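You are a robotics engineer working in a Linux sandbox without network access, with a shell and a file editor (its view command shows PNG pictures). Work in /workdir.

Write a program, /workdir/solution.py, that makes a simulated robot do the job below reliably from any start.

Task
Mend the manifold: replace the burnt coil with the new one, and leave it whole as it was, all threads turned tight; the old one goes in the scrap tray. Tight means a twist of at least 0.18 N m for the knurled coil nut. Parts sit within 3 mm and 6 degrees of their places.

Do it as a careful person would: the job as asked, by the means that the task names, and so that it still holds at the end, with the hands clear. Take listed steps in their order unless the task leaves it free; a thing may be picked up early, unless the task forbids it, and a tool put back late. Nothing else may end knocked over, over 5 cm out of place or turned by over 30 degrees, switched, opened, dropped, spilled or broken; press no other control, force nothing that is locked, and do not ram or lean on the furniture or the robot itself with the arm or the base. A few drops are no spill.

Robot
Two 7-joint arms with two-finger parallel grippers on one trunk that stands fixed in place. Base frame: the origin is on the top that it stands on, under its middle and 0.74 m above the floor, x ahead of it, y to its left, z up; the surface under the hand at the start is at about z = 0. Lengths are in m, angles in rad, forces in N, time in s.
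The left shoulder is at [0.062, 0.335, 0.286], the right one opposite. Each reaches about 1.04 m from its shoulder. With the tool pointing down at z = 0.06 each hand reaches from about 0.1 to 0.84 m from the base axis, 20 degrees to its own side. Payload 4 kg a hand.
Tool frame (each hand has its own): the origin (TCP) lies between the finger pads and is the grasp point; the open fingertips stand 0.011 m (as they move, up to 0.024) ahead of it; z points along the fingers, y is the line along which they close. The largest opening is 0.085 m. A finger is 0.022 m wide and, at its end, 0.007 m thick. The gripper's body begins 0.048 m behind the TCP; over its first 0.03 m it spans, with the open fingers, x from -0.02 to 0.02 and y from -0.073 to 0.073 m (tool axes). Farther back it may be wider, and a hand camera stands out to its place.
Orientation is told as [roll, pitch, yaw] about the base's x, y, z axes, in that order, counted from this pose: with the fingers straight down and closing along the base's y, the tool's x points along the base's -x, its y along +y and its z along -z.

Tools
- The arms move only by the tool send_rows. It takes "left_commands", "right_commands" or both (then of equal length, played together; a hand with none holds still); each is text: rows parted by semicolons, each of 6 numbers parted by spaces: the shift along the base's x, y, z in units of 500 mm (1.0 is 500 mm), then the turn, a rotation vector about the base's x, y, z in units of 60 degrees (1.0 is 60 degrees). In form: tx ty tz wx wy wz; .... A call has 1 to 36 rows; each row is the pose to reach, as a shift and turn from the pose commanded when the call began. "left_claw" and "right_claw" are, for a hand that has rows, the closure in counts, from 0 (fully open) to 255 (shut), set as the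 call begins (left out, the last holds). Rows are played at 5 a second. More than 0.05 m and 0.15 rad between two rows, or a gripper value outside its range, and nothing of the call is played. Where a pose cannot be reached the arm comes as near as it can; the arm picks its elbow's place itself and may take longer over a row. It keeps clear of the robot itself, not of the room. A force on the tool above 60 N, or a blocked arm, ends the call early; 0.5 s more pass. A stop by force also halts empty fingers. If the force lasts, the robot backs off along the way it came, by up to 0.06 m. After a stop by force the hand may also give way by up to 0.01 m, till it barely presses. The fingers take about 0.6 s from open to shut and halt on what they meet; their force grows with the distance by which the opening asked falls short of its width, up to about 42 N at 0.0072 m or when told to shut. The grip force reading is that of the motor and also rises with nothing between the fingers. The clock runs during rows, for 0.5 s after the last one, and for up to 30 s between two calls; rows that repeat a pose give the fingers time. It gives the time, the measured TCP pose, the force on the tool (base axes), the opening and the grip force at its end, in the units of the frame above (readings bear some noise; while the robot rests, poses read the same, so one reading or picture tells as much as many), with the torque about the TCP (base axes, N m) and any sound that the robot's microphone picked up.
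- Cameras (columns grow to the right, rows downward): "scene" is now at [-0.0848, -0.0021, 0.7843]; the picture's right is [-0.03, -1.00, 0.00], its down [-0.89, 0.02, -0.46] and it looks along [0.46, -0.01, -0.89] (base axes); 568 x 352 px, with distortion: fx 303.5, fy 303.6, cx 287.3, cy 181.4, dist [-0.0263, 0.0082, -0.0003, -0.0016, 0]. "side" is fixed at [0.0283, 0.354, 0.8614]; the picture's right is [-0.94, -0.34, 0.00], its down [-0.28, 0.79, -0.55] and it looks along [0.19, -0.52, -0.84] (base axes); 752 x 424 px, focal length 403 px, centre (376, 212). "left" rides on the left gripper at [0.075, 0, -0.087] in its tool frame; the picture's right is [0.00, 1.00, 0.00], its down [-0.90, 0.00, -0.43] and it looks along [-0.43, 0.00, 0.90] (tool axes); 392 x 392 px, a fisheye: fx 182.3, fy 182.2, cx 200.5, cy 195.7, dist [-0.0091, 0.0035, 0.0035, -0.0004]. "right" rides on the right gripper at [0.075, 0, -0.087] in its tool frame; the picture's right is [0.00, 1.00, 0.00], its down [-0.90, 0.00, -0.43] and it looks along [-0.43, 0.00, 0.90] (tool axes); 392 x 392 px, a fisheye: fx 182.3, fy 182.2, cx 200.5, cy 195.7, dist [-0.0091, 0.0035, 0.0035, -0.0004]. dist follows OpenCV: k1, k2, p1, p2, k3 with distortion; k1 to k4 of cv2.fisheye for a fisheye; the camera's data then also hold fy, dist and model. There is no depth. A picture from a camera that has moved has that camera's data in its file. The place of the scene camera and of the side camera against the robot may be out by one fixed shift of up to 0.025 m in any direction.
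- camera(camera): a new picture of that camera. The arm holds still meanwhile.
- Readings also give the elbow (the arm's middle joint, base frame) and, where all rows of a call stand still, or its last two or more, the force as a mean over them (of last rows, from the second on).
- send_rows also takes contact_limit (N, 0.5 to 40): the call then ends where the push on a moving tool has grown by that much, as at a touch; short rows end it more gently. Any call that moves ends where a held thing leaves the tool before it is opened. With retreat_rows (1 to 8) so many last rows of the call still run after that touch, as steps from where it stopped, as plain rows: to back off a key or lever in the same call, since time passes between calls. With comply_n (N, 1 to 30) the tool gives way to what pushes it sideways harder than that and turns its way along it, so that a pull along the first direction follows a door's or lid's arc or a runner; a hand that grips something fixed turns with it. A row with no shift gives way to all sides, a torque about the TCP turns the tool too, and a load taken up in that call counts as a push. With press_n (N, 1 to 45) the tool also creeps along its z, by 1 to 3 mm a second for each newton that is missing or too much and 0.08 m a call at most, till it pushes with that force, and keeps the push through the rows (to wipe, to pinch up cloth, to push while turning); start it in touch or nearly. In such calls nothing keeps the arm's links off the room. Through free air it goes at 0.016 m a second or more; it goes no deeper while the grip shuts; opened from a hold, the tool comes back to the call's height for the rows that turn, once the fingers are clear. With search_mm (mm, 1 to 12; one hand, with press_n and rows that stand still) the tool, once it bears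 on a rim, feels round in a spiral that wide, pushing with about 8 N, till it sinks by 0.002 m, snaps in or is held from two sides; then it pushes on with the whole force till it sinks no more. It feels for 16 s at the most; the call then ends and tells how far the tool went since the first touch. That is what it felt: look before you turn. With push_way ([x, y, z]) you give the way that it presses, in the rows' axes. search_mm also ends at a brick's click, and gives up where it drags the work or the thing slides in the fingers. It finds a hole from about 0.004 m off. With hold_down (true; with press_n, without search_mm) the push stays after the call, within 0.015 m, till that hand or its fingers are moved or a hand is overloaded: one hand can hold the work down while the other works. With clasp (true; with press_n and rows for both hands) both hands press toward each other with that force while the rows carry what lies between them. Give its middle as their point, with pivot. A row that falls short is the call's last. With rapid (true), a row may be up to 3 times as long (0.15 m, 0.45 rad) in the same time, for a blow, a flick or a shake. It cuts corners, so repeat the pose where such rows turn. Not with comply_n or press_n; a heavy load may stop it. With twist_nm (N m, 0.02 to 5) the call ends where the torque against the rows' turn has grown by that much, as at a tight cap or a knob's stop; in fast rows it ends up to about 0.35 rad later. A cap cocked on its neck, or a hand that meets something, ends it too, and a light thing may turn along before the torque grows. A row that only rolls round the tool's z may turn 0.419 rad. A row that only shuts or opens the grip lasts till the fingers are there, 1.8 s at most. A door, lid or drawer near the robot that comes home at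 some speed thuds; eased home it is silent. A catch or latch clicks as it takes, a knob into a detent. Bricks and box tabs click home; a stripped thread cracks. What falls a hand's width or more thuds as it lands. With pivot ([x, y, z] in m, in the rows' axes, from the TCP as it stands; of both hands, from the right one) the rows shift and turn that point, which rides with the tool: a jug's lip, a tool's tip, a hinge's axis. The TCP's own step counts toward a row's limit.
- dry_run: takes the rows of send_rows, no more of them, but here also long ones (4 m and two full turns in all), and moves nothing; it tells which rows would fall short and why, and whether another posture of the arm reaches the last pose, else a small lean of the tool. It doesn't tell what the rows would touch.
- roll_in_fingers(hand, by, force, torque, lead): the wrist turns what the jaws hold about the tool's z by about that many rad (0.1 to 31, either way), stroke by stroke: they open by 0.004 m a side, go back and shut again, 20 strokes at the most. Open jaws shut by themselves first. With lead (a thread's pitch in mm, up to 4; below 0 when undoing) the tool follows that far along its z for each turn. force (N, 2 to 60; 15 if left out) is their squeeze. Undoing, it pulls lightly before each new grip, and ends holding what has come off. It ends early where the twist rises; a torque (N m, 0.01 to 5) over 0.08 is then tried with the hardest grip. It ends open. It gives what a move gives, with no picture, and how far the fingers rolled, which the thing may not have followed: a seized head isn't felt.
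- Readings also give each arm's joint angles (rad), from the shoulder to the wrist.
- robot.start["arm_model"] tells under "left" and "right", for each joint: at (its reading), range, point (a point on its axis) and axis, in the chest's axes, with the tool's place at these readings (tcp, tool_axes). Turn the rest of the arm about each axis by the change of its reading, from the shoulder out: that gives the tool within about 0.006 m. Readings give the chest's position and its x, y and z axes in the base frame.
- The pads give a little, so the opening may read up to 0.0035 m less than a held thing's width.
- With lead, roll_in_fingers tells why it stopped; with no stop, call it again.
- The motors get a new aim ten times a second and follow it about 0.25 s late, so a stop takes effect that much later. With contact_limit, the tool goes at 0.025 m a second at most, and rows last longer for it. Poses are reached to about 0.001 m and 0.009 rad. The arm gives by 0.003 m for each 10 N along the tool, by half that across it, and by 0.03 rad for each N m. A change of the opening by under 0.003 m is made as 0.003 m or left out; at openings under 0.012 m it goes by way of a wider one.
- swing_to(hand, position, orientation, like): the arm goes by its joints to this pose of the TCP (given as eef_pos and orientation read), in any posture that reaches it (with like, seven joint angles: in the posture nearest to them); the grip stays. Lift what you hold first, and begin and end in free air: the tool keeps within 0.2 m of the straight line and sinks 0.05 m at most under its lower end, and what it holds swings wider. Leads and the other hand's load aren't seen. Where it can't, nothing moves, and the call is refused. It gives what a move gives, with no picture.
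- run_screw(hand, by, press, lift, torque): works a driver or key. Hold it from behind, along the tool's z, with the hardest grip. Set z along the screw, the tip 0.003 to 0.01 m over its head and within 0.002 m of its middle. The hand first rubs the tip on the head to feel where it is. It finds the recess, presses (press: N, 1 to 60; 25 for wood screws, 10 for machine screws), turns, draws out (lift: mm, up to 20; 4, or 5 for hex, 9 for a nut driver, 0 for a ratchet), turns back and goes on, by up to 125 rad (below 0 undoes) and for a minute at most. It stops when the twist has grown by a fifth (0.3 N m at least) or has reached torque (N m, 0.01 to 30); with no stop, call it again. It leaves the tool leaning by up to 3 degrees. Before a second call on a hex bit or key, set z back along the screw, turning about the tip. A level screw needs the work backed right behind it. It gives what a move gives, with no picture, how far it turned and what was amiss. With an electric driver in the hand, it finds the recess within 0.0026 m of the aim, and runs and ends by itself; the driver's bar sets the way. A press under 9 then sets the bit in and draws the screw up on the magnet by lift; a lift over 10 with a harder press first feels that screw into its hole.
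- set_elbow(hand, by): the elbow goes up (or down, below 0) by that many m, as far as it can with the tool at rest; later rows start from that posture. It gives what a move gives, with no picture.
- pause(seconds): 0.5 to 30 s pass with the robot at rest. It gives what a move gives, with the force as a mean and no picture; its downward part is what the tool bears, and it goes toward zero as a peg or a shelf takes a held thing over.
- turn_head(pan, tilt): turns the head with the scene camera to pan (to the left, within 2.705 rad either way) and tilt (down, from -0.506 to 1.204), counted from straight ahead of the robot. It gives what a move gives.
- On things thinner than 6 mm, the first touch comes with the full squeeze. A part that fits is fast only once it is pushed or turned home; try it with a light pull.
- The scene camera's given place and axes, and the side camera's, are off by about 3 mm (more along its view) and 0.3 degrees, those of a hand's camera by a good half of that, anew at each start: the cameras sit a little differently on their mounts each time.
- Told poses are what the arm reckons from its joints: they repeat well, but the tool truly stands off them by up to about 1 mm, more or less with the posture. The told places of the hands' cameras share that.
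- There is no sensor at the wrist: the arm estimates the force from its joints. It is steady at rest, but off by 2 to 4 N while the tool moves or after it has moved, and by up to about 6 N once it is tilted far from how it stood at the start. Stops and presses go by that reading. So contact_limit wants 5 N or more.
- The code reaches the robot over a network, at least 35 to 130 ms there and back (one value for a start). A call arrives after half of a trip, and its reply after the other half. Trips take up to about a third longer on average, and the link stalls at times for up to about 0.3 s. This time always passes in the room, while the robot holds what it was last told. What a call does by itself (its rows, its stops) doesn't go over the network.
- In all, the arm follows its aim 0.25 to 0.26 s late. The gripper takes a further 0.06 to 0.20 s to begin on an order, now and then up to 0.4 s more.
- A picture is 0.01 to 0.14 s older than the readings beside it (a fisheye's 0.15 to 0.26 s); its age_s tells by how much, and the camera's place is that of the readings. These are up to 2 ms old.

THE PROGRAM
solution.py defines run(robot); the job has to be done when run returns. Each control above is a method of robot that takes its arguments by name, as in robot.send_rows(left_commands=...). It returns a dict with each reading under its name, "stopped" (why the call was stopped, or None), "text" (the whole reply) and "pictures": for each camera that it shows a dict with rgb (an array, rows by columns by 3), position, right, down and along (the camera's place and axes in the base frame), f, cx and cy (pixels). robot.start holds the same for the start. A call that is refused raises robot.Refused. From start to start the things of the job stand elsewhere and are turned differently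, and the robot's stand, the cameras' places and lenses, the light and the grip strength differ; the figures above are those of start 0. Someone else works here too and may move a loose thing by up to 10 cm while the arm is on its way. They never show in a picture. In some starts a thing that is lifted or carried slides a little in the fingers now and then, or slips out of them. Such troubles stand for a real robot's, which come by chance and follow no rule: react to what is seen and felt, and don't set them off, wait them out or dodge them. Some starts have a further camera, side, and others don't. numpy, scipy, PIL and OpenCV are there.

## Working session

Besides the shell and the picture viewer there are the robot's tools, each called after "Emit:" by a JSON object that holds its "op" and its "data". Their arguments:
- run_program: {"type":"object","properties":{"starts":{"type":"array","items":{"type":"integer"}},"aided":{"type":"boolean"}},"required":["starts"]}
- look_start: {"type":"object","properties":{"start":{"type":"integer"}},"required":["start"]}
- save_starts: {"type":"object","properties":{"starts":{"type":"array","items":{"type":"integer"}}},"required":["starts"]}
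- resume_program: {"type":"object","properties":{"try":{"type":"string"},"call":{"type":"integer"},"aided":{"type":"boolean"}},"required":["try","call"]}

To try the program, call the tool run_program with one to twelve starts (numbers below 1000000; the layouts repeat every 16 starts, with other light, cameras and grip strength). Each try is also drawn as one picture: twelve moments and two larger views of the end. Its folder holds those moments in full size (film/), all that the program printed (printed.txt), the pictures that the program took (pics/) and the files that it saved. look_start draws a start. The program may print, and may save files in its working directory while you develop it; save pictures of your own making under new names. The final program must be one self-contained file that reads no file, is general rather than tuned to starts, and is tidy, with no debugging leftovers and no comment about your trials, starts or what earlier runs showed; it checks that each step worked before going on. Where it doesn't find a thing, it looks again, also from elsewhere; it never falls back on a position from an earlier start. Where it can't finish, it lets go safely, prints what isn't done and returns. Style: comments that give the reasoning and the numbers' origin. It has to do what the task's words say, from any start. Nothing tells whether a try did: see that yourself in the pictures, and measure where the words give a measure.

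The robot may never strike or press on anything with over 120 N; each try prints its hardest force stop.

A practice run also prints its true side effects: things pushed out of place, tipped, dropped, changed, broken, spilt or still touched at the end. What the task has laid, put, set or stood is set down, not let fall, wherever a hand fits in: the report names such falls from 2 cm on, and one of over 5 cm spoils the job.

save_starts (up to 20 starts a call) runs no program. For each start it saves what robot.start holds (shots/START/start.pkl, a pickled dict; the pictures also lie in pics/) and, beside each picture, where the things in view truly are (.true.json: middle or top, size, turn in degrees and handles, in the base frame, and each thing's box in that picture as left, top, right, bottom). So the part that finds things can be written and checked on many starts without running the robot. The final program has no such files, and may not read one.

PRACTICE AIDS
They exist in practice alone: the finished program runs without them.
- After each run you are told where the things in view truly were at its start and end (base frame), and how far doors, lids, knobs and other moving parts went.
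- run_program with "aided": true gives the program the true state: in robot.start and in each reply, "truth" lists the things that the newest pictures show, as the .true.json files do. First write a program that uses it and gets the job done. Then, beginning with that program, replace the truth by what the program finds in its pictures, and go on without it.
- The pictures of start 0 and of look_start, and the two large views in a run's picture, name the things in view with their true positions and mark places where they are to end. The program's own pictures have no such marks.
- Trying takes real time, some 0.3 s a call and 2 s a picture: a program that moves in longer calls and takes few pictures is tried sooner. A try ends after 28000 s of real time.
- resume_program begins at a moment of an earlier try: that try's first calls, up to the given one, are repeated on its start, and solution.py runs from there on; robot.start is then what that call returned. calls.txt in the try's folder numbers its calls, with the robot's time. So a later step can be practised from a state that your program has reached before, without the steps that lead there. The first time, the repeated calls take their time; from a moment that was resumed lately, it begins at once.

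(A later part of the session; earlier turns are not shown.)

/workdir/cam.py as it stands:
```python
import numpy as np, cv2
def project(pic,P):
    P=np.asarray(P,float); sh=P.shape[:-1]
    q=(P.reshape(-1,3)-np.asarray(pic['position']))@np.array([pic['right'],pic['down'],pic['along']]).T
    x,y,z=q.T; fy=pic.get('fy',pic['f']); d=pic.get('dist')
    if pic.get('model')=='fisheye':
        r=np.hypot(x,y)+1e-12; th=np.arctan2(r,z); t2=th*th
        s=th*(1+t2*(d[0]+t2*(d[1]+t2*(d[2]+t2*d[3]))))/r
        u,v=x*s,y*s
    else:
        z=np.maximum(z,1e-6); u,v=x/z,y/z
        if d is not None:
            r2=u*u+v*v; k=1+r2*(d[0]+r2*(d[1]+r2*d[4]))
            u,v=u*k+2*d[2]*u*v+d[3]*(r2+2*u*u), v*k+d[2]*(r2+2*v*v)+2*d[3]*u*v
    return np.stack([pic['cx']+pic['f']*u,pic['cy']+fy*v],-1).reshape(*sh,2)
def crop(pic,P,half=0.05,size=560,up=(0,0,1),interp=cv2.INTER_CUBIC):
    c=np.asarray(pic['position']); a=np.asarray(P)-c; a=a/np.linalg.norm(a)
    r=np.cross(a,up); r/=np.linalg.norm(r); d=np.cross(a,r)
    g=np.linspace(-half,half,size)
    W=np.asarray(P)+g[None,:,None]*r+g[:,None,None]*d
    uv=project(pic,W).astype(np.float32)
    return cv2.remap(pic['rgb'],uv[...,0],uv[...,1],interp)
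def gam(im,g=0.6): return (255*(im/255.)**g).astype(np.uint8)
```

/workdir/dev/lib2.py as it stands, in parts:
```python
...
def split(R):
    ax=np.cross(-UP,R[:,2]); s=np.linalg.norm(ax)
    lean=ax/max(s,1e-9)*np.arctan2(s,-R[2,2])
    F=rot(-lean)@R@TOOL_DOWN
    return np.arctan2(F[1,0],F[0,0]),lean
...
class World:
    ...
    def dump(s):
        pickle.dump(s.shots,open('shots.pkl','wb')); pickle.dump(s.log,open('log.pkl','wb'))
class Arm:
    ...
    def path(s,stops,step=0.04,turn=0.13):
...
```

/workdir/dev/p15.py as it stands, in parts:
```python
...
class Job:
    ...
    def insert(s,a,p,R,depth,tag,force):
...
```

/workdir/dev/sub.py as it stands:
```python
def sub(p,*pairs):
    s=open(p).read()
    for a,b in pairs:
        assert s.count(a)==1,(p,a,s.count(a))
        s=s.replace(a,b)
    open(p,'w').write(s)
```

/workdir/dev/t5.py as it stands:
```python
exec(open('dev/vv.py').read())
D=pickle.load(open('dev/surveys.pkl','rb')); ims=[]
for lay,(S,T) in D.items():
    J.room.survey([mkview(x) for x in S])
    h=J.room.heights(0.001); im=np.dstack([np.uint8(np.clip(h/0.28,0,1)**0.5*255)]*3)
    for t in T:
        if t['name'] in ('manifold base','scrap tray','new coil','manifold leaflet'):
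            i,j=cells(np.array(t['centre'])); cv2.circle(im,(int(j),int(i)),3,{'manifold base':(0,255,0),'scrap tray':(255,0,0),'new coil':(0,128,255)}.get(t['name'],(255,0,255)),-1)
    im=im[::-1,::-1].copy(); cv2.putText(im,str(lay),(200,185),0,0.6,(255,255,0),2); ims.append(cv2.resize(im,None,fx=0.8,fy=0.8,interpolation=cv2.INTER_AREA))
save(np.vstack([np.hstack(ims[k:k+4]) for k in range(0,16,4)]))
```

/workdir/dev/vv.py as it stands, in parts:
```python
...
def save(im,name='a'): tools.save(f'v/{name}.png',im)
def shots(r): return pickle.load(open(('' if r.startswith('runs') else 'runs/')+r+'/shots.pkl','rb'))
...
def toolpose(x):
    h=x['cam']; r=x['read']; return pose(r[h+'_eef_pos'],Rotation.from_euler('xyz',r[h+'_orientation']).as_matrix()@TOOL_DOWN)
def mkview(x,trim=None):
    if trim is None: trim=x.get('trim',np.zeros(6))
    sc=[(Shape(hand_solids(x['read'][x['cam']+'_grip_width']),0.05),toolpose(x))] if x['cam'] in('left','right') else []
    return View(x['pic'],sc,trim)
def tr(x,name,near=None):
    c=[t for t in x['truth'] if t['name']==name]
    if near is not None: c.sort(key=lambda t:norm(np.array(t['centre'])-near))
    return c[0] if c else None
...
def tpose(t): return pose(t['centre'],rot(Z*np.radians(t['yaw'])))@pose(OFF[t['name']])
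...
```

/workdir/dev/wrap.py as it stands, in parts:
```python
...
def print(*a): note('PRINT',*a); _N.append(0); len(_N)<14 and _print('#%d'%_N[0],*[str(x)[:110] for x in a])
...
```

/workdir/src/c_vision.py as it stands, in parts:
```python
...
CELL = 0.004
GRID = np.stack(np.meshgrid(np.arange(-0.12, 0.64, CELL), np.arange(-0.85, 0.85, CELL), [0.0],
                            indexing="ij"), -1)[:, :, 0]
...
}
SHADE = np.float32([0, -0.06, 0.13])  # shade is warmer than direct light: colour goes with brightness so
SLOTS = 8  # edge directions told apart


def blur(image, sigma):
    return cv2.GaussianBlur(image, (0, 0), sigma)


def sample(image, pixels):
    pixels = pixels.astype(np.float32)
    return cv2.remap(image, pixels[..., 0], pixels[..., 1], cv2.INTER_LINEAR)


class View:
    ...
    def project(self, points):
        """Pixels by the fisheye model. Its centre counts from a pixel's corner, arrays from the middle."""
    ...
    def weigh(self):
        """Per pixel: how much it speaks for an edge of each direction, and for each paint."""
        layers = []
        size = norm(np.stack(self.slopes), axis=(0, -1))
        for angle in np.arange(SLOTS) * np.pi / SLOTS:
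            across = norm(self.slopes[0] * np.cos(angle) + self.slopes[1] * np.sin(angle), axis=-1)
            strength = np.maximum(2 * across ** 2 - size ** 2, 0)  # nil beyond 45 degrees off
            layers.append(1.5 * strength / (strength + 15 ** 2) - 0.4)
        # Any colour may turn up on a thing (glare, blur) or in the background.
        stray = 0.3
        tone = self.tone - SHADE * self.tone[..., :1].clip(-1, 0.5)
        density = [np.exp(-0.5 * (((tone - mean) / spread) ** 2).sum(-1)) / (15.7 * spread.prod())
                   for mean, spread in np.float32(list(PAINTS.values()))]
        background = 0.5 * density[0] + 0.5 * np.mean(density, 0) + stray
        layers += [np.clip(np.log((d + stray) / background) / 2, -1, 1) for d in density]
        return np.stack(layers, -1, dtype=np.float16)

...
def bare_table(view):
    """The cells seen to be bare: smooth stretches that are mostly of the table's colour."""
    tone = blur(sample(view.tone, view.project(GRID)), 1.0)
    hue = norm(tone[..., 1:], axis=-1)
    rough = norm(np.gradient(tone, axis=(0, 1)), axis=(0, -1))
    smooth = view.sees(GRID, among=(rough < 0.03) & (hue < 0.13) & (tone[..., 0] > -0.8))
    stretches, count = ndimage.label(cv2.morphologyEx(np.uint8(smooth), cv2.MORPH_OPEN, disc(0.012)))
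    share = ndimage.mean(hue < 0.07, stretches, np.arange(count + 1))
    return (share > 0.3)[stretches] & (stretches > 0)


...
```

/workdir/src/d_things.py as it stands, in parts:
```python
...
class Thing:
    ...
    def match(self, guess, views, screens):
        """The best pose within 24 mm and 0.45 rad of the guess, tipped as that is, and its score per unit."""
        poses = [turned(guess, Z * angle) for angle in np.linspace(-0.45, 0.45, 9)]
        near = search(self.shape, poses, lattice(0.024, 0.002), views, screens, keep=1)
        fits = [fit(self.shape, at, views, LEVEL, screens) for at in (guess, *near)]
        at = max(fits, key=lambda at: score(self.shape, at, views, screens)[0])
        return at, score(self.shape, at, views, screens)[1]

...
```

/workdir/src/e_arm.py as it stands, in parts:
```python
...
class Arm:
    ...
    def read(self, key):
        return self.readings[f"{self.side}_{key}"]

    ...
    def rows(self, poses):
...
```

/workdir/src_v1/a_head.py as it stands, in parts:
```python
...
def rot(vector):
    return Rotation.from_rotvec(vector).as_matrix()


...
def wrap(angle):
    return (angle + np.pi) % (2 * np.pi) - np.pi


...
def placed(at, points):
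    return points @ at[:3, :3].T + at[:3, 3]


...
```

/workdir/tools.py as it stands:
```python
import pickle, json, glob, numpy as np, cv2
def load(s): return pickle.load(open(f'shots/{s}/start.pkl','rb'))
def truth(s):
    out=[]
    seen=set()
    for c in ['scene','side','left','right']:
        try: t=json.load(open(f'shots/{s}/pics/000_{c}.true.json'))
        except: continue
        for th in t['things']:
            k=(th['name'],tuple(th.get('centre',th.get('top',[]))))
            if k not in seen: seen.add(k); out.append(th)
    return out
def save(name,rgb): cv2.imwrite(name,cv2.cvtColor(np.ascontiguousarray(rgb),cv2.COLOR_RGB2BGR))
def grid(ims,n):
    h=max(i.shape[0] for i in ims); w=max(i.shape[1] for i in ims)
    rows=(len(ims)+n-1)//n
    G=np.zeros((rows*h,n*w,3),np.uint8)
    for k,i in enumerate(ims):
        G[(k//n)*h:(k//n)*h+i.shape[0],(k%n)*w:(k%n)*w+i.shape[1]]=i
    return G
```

View /workdir/v/a.png

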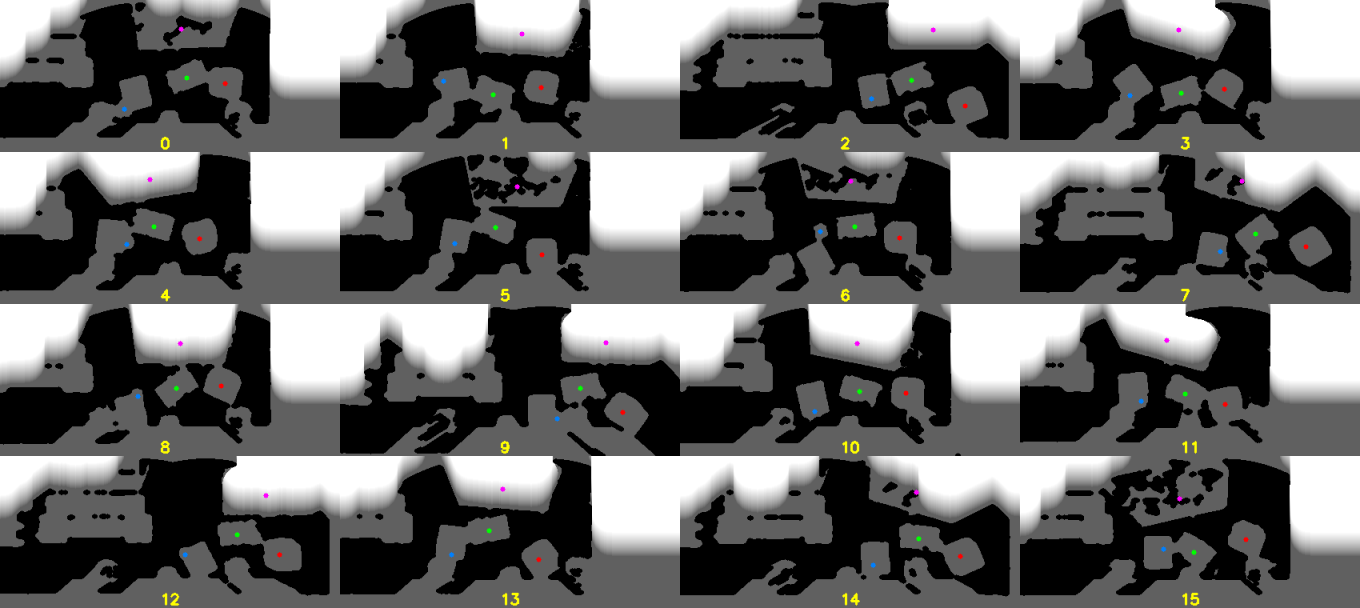

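```bash
cd /workdir && cat > dev/t6.py <<'E'
exec(open('dev/vv.py').read())
D=pickle.load(open('dev/surveys.pkl','rb')); rows=[]; ims=[]
for lay,(S,T) in D.items():
    lf=[t for t in T if t['name']=='manifold leaflet'][0]; c=np.array(lf['centre'])
    for x in S:
        view=mkview(x)
        tone = blur(sample(view.tone, view.project(GRID)), 1.0)
        hue = norm(tone[..., 1:], axis=-1)
        b=bare_table(view); lab,n=ndimage.label(b)
        for k in range(1,n+1):
            m=lab==k; p=GRID[m]; loc=(p-c)@rot(Z*np.radians(lf['yaw']))
            inside=((abs(p[:,1]-c[1])<0.17)&(p[:,0]>c[0]-0.07)).mean()
            rows.append((inside>0.6,m.sum()*0.16,(hue[m]<0.07).mean(),(hue[m]<0.04).mean(),*np.median(tone[m],0),p[:,0].min()))
        if lay in (0,15) :
            im=sample(x['pic']['rgb'],view.project(GRID)).copy(); e=b^ndimage.binary_erosion(b); im[e]=(255,0,255); ims.append(im[::-1,::-1])
R=np.array(rows,float); np.set_printoptions(suppress=True,precision=3,linewidth=150)
for flag in (1,0):
    r=R[R[:,0]==flag]; print(flag,len(r)); print(np.percentile(r[:,1:],[0,10,50,90,100],axis=0))
save(cv2.resize(np.vstack([np.hstack(ims[:2]),np.hstack(ims[2:])]),None,fx=1.4,fy=1.4))
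E
python3 dev/t6.py
```

```text
1 20
[[  8.96    0.316   0.      0.009  -0.001   0.014   0.34 ]
 [ 16.192   0.415   0.      0.023   0.015   0.019   0.38 ]
 [ 60.8     0.874   0.      0.138   0.061   0.032   0.422]
 [126.48    1.      0.      0.216   0.066   0.048   0.528]
 [141.28    1.      0.      0.287   0.071   0.064   0.584]]
0 154
[[   3.2      0.333    0.      -0.31    -0.034   -0.062   -0.12 ]
 [   6.4      0.671    0.      -0.164   -0.01    -0.042   -0.06 ]
 [  33.84     1.       0.822    0.003    0.      -0.012    0.048]
 [3132.624    1.       1.       0.078    0.06     0.016    0.444]
 [4256.32     1.       1.       0.263    0.077    0.054    0.58 ]]
```

View /workdir/v/a.png

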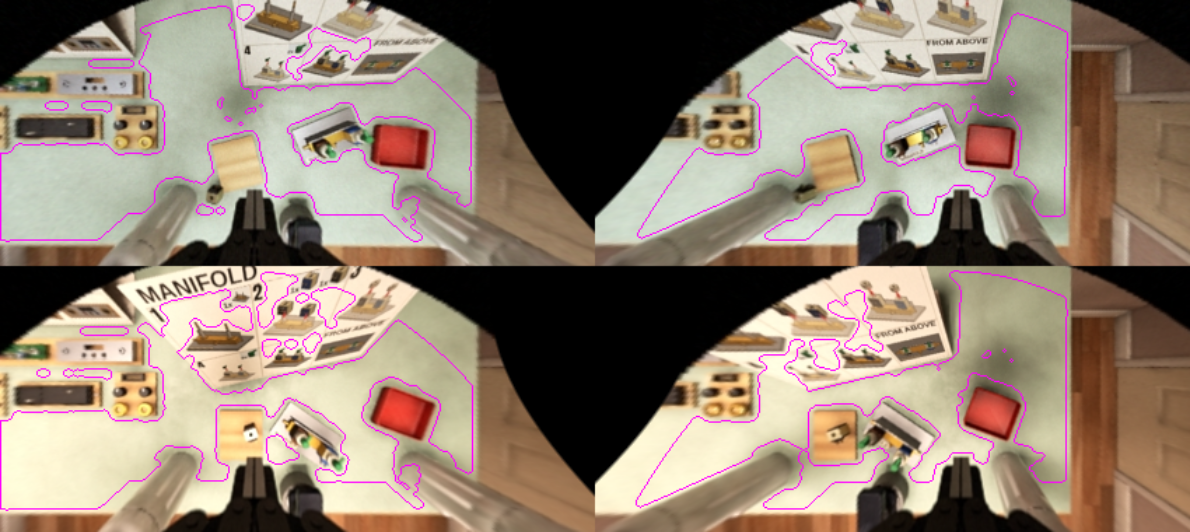

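```bash
cd /workdir && python3 - <<'E'
import sys; sys.path.insert(0,'dev')
from sub import sub
sub('src/c_vision.py',("""    share = ndimage.mean(hue < 0.07, stretches, np.arange(count + 1))
    return (share > 0.3)""","""    share = ndimage.mean(hue < 0.04, stretches, np.arange(count + 1))  # white paper is 0.06 or more off
    return (share > 0.2)"""))
E
python3 dev/t5.py
```

```text
(no output)
```

View /workdir/v/a.png

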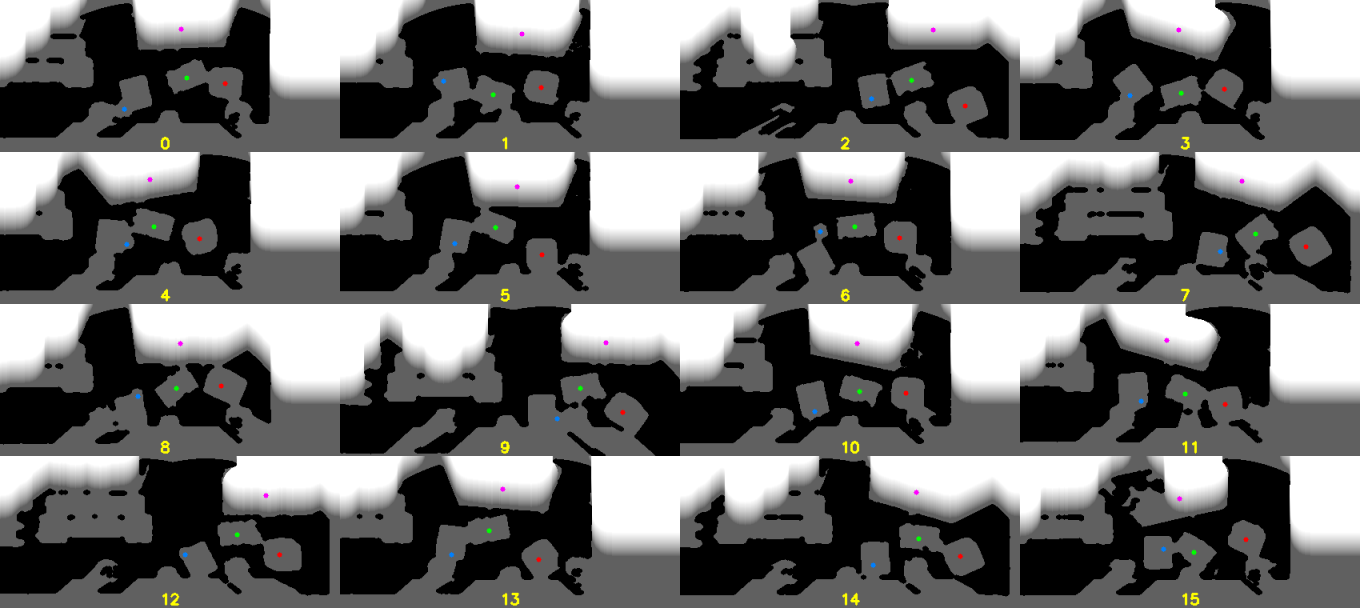

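```bash
cd /workdir && cat > dev/t6.py <<'E'
exec(open('dev/vv.py').read())
D=pickle.load(open('dev/surveys.pkl','rb')); ims=[]
for lay in (15,8,5):
    S,T=D[lay]; view=mkview(S[0])
    tone = blur(sample(view.tone, view.project(GRID)), 1.0)
    t2=tone-SHADE*tone[...,:1].clip(-1,0.5)
    row=[]
    for t in (tone,t2):
        hue=norm(t[...,1:],axis=-1); im=np.zeros(hue.shape+(3,),np.uint8)
        for lim,c in ((0.13,(80,0,0)),(0.08,(200,0,0)),(0.06,(220,160,0)),(0.04,(0,160,0))): im[hue<lim]=c
        row.append(im[::-1,::-1])
    row.append(sample(S[0]['pic']['rgb'],view.project(GRID))[::-1,::-1])
    ims.append(np.hstack(row))
save(np.vstack(ims))
E
python3 dev/t6.py
```

```text
(no output)
```

View /workdir/v/a.png

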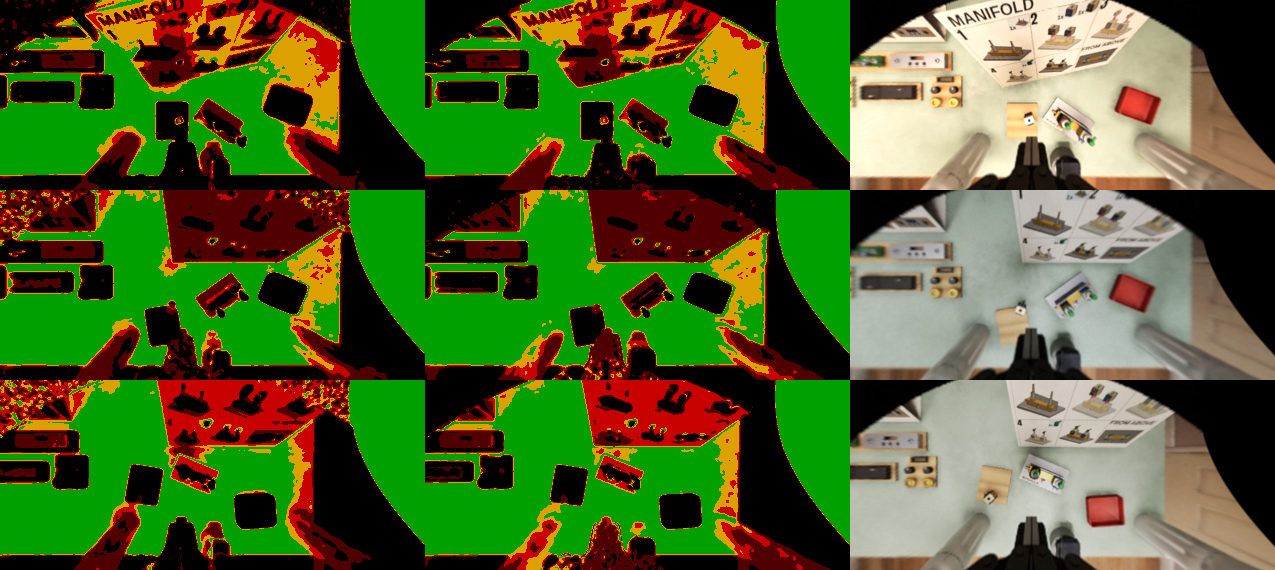

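```bash
cd /workdir && python3 - <<'E'
import sys; sys.path.insert(0,'dev')
from sub import sub
sub('src/c_vision.py',("""    hue = norm(tone[..., 1:], axis=-1)
""","""    hue = norm(unshaded(tone)[..., 1:], axis=-1)  # the table is within 0.04 or so, white paper 0.06 or more off
"""),("(hue < 0.13) &","(hue < 0.1) &"),
("""    share = ndimage.mean(hue < 0.04, stretches, np.arange(count + 1))  # white paper is 0.06 or more off
    return (share > 0.2)""","""    area = ndimage.sum(hue < 0.04, stretches, np.arange(count + 1)) * CELL ** 2
    return (area > 0.1 ** 2)"""),
("smooth stretches that are mostly of the table's colour","wide, smooth stretches of the table's colour"),
("tone = self.tone - SHADE * self.tone[..., :1].clip(-1, 0.5)","tone = unshaded(self.tone)"),
("""SHADE = np.float32([0, -0.06, 0.13])  # shade is warmer than direct light: colour goes with brightness so
SLOTS = 8  # edge directions told apart

""","""SLOTS = 8  # edge directions told apart


def unshaded(tone):
    \"\"\"Shade is warmer than direct light, so colour goes with brightness: take that out.\"\"\"
    return tone - np.float32([0, -0.06, 0.13]) * tone[..., :1].clip(-1, 0.5)

"""))
E
python3 dev/t5.py
```

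```text
(no output)
```

View /workdir/v/a.png

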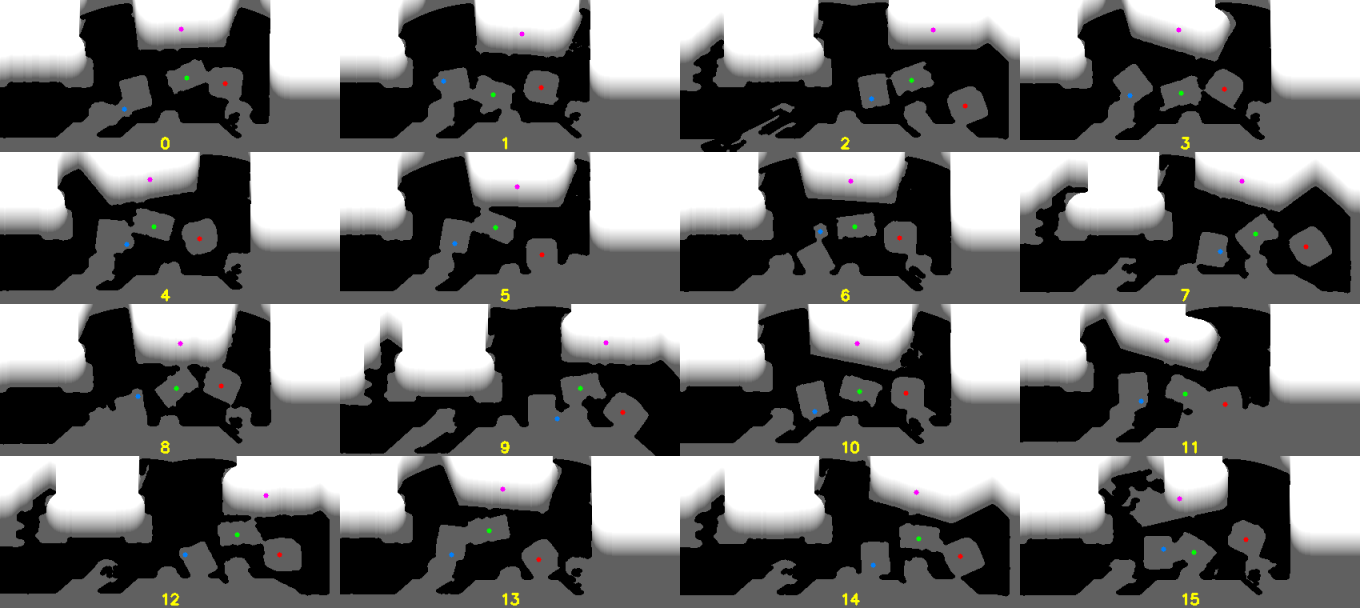

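```bash
cd /workdir && cat > dev/t7.py <<'E'
exec(open('dev/vv.py').read())
import re
NM={'nut':'knurled coil nut','elbow':'drain elbow','new coil':'new coil','burnt coil':'burnt coil'}
out=[]
for d in sorted(glob.glob('runs/02[0-3]_start*')):
    if not os.path.exists(d+'/out.txt'): continue
    S=shots(d); name=None
    lines=open(d+'/out.txt').read().split('\n')
    for k,l in enumerate(lines):
        m=re.match(r'#(\d+) t\d+ pick \w+ (.*) grip',l)
        if m: name=m[2]; cnt=0
        m=re.match(r'#(\d+) t\d+ in_hand -> <\[(.*?)\] yaw (\S+) tilt \S+ planned <\[(.*?)\] yaw (\S+) ',l)
        if m:
            x=[s for s in S if s['n']<=int(m[1])][-1]; t=tr(x,NM[name],toolpose(x)[:3,3]); cnt+=1
            pl=np.array(m[4].split(),float); 
            out.append(dict(run=d[5:],name=name,cnt=cnt,x=x,t=t,planned=pl,pyaw=float(m[5]),fit=np.array(m[2].split(),float),fyaw=float(m[3]),alarm='slid in' in lines[k+1]))
pickle.dump(out,open('dev/inhand.pkl','wb'))
print(len(out))
for o in out:
    if o['cnt']==2 and o['t']:
        T=inv(toolpose(o['x']))@tpose(o['t']); e=T[:3,3]*1e3-o['planned']
        if o['alarm'] or abs(e[0])>1.6 or abs(e[2])>2.2 or o['t']['tilt']>1: print(o['run'],o['name'],'ALARM' if o['alarm'] else '-','true-plan',e.round(1),'tilt',o['t']['tilt'],'dyaw %.0f'%np.degrees(wrap(np.arctan2(T[1,0],T[0,0])-np.radians(o['pyaw']))),'fit-plan',(o['fit']-o['planned']).round(1),round(o['fyaw']-o['pyaw']))
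E
python3 dev/t7.py
```

```text
152
021_start3 new coil - true-plan [1.9 0.2 0.7] tilt 0 dyaw -0 fit-plan [ 0.1  0.4 -1.2] 0
021_start3 nut ALARM true-plan [ 0.9  0.1 -1.1] tilt 0 dyaw 99 fit-plan [ 0.2  0.1 -1. ] 8
022_start5 new coil ALARM true-plan [-1.2 -0.2  1.6] tilt 0 dyaw 0 fit-plan [-3.8  0.2  2.1] 0
023_start1 new coil - true-plan [-0.3 -0.1  3.4] tilt 0 dyaw -0 fit-plan [-2.2  0.7  3. ] 0
023_start1 elbow ALARM true-plan [ 0.4  0.3 -0.3] tilt 0 dyaw -0 fit-plan [-0.7 -0.2 -0.8] -1
023_start11 new coil - true-plan [0.3 0.1 2.2] tilt 0 dyaw 0 fit-plan [-0.4 -1.   0.2] 0
023_start13 nut ALARM true-plan [ 0.2  0.1 -3.9] tilt 1 dyaw 119 fit-plan [-1.7  0.7 -3.9] 2
023_start13 nut ALARM true-plan [-0.3 -0.3 -3.7] tilt 0 dyaw 134 fit-plan [-0.9  0.5 -4.6] -1
023_start14 nut ALARM true-plan [-1.  -0.3 -0.8] tilt 0 dyaw -146 fit-plan [-0.3 -0.3 -4.2] -1
023_start14 nut ALARM true-plan [-1.7 -0.  -0.6] tilt 1 dyaw -150 fit-plan [-2.   0.3 -2.8] 1
023_start14 nut ALARM true-plan [-0.5 -0.5 -0.8] tilt 0 dyaw -175 fit-plan [-0.8  0.4 -4.7] -2
023_start14 nut ALARM true-plan [-1.2 -0.3 -1.4] tilt 0 dyaw -153 fit-plan [-1.  -0.1 -4.5] 0
023_start14 nut ALARM true-plan [-0.3 -0.  -1.1] tilt 0 dyaw -161 fit-plan [ 0.7 -0.2 -6.3] 2
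023_start14 nut ALARM true-plan [-0.6 -0.5 -0.9] tilt 0 dyaw -150 fit-plan [-0.7 -0.3 -4.4] 1
023_start14 nut ALARM true-plan [ 0.   0.  -2.6] tilt 0 dyaw -150 fit-plan [ 1.9 -0.1  2.8] 3
023_start14 nut ALARM true-plan [-2.1 -0.4 -0.2] tilt 0 dyaw -139 fit-plan [-1.4 -0.2 -4.1] -1
023_start14 nut ALARM true-plan [-0.3  0.1 -0.7] tilt 0 dyaw -165 fit-plan [-1.6  0.2 -3. ] -2
023_start31 new coil - true-plan [-0.5  0.2  2.4] tilt 0 dyaw 0 fit-plan [-1.5 -1.   0.5] 0
023_start31 elbow ALARM true-plan [ 0.5 -0.3 -0.4] tilt 0 dyaw -1 fit-plan [ 2.5  0.2 -3.4] -6
023_start31 elbow ALARM true-plan [-0.1  0.2 -1.3] tilt 3 dyaw -15 fit-plan [ 2.3 -0.1 -5.2] -3
```

```bash
cd /workdir && cat > dev/t8.py <<'E'
exec(open('dev/vv.py').read())
import re
for d in sorted(glob.glob('runs/02[0-3]_start*')):
    if not os.path.exists(d+'/out.txt'): continue
    txt=open(d+'/out.txt').read()
    if 'is mended' not in txt: continue
    S=shots(d); x=[s for s in S if tr(s,'manifold base') and len([t for t in s['truth'] if t['name']=='knurled coil nut'])==2][-1]
    m=tr(x,'manifold base'); M=tpose(m)
    r=[]
    for sx in (-1,1):
        t=tr(x,'knurled coil nut',placed(M,np.array([sx*0.042,0,0.083]))); r.append((round(np.degrees(wrap(np.radians(t['yaw']-m['yaw'])))),t['centre'][2]))
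    print(d[5:],r,re.findall(r'home after (.*)',txt))
E
python3 dev/t8.py; cat runs/023_start2/printed.txt
```

```text
021_start3 [(-164, 0.083), (0, 0.084)] ['6.1 turns and bears 0.43 N m.']
022_start0 [(136, 0.083), (0, 0.084)] ['6.1 turns and bears 0.40, then 0.47 N m.']
022_start10 [(-45, 0.083), (0, 0.084)] ['7.1 turns and bears 0.24, then 0.24 N m.']
022_start4 [(-58, 0.083), (0, 0.084)] ['6.0 turns and bears 0.25, then 0.30 N m.']
022_start5 [(125, 0.083), (0, 0.084)] ['6.2 turns and bears 0.37, then 0.32 N m.']
022_start7 [(134, 0.083), (0, 0.084)] ['6.1 turns and bears 0.55, then 0.70 N m.']
022_start8 [(178, 0.083), (0, 0.084)] ['6.2 turns and bears 0.49, then 0.36 N m.']
023_start12 [(-136, 0.083), (0, 0.084)] ['6.3 turns and bears 0.20, then 0.30 N m.']
023_start13 [(136, 0.083), (0, 0.084)] ['6.1 turns and bears 0.33, then 0.38 N m.']
023_start14 [(-158, 0.083), (0, 0.084)] ['6.3 turns and bears 0.42, then 0.40 N m.']
023_start15 [(-89, 0.083), (0, 0.084)] ['6.4 turns and bears 0.30, then 0.28 N m.']
023_start2 [(43, 0.083), (0, 0.084)] ['6.7 turns and bears 0.21, then 0.36 N m.']
023_start31 [(-42, 0.083), (0, 0.084)] ['6.1 turns and bears 0.41, then 0.41 N m.']
023_start6 [(-56, 0.083), (0, 0.084)] ['6.2 turns and bears 0.52, then 0.20 N m.']
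#301 The nut is home after 6.7 turns and bears 0.21, then 0.36 N m.
#354 The manifold is mended.
```

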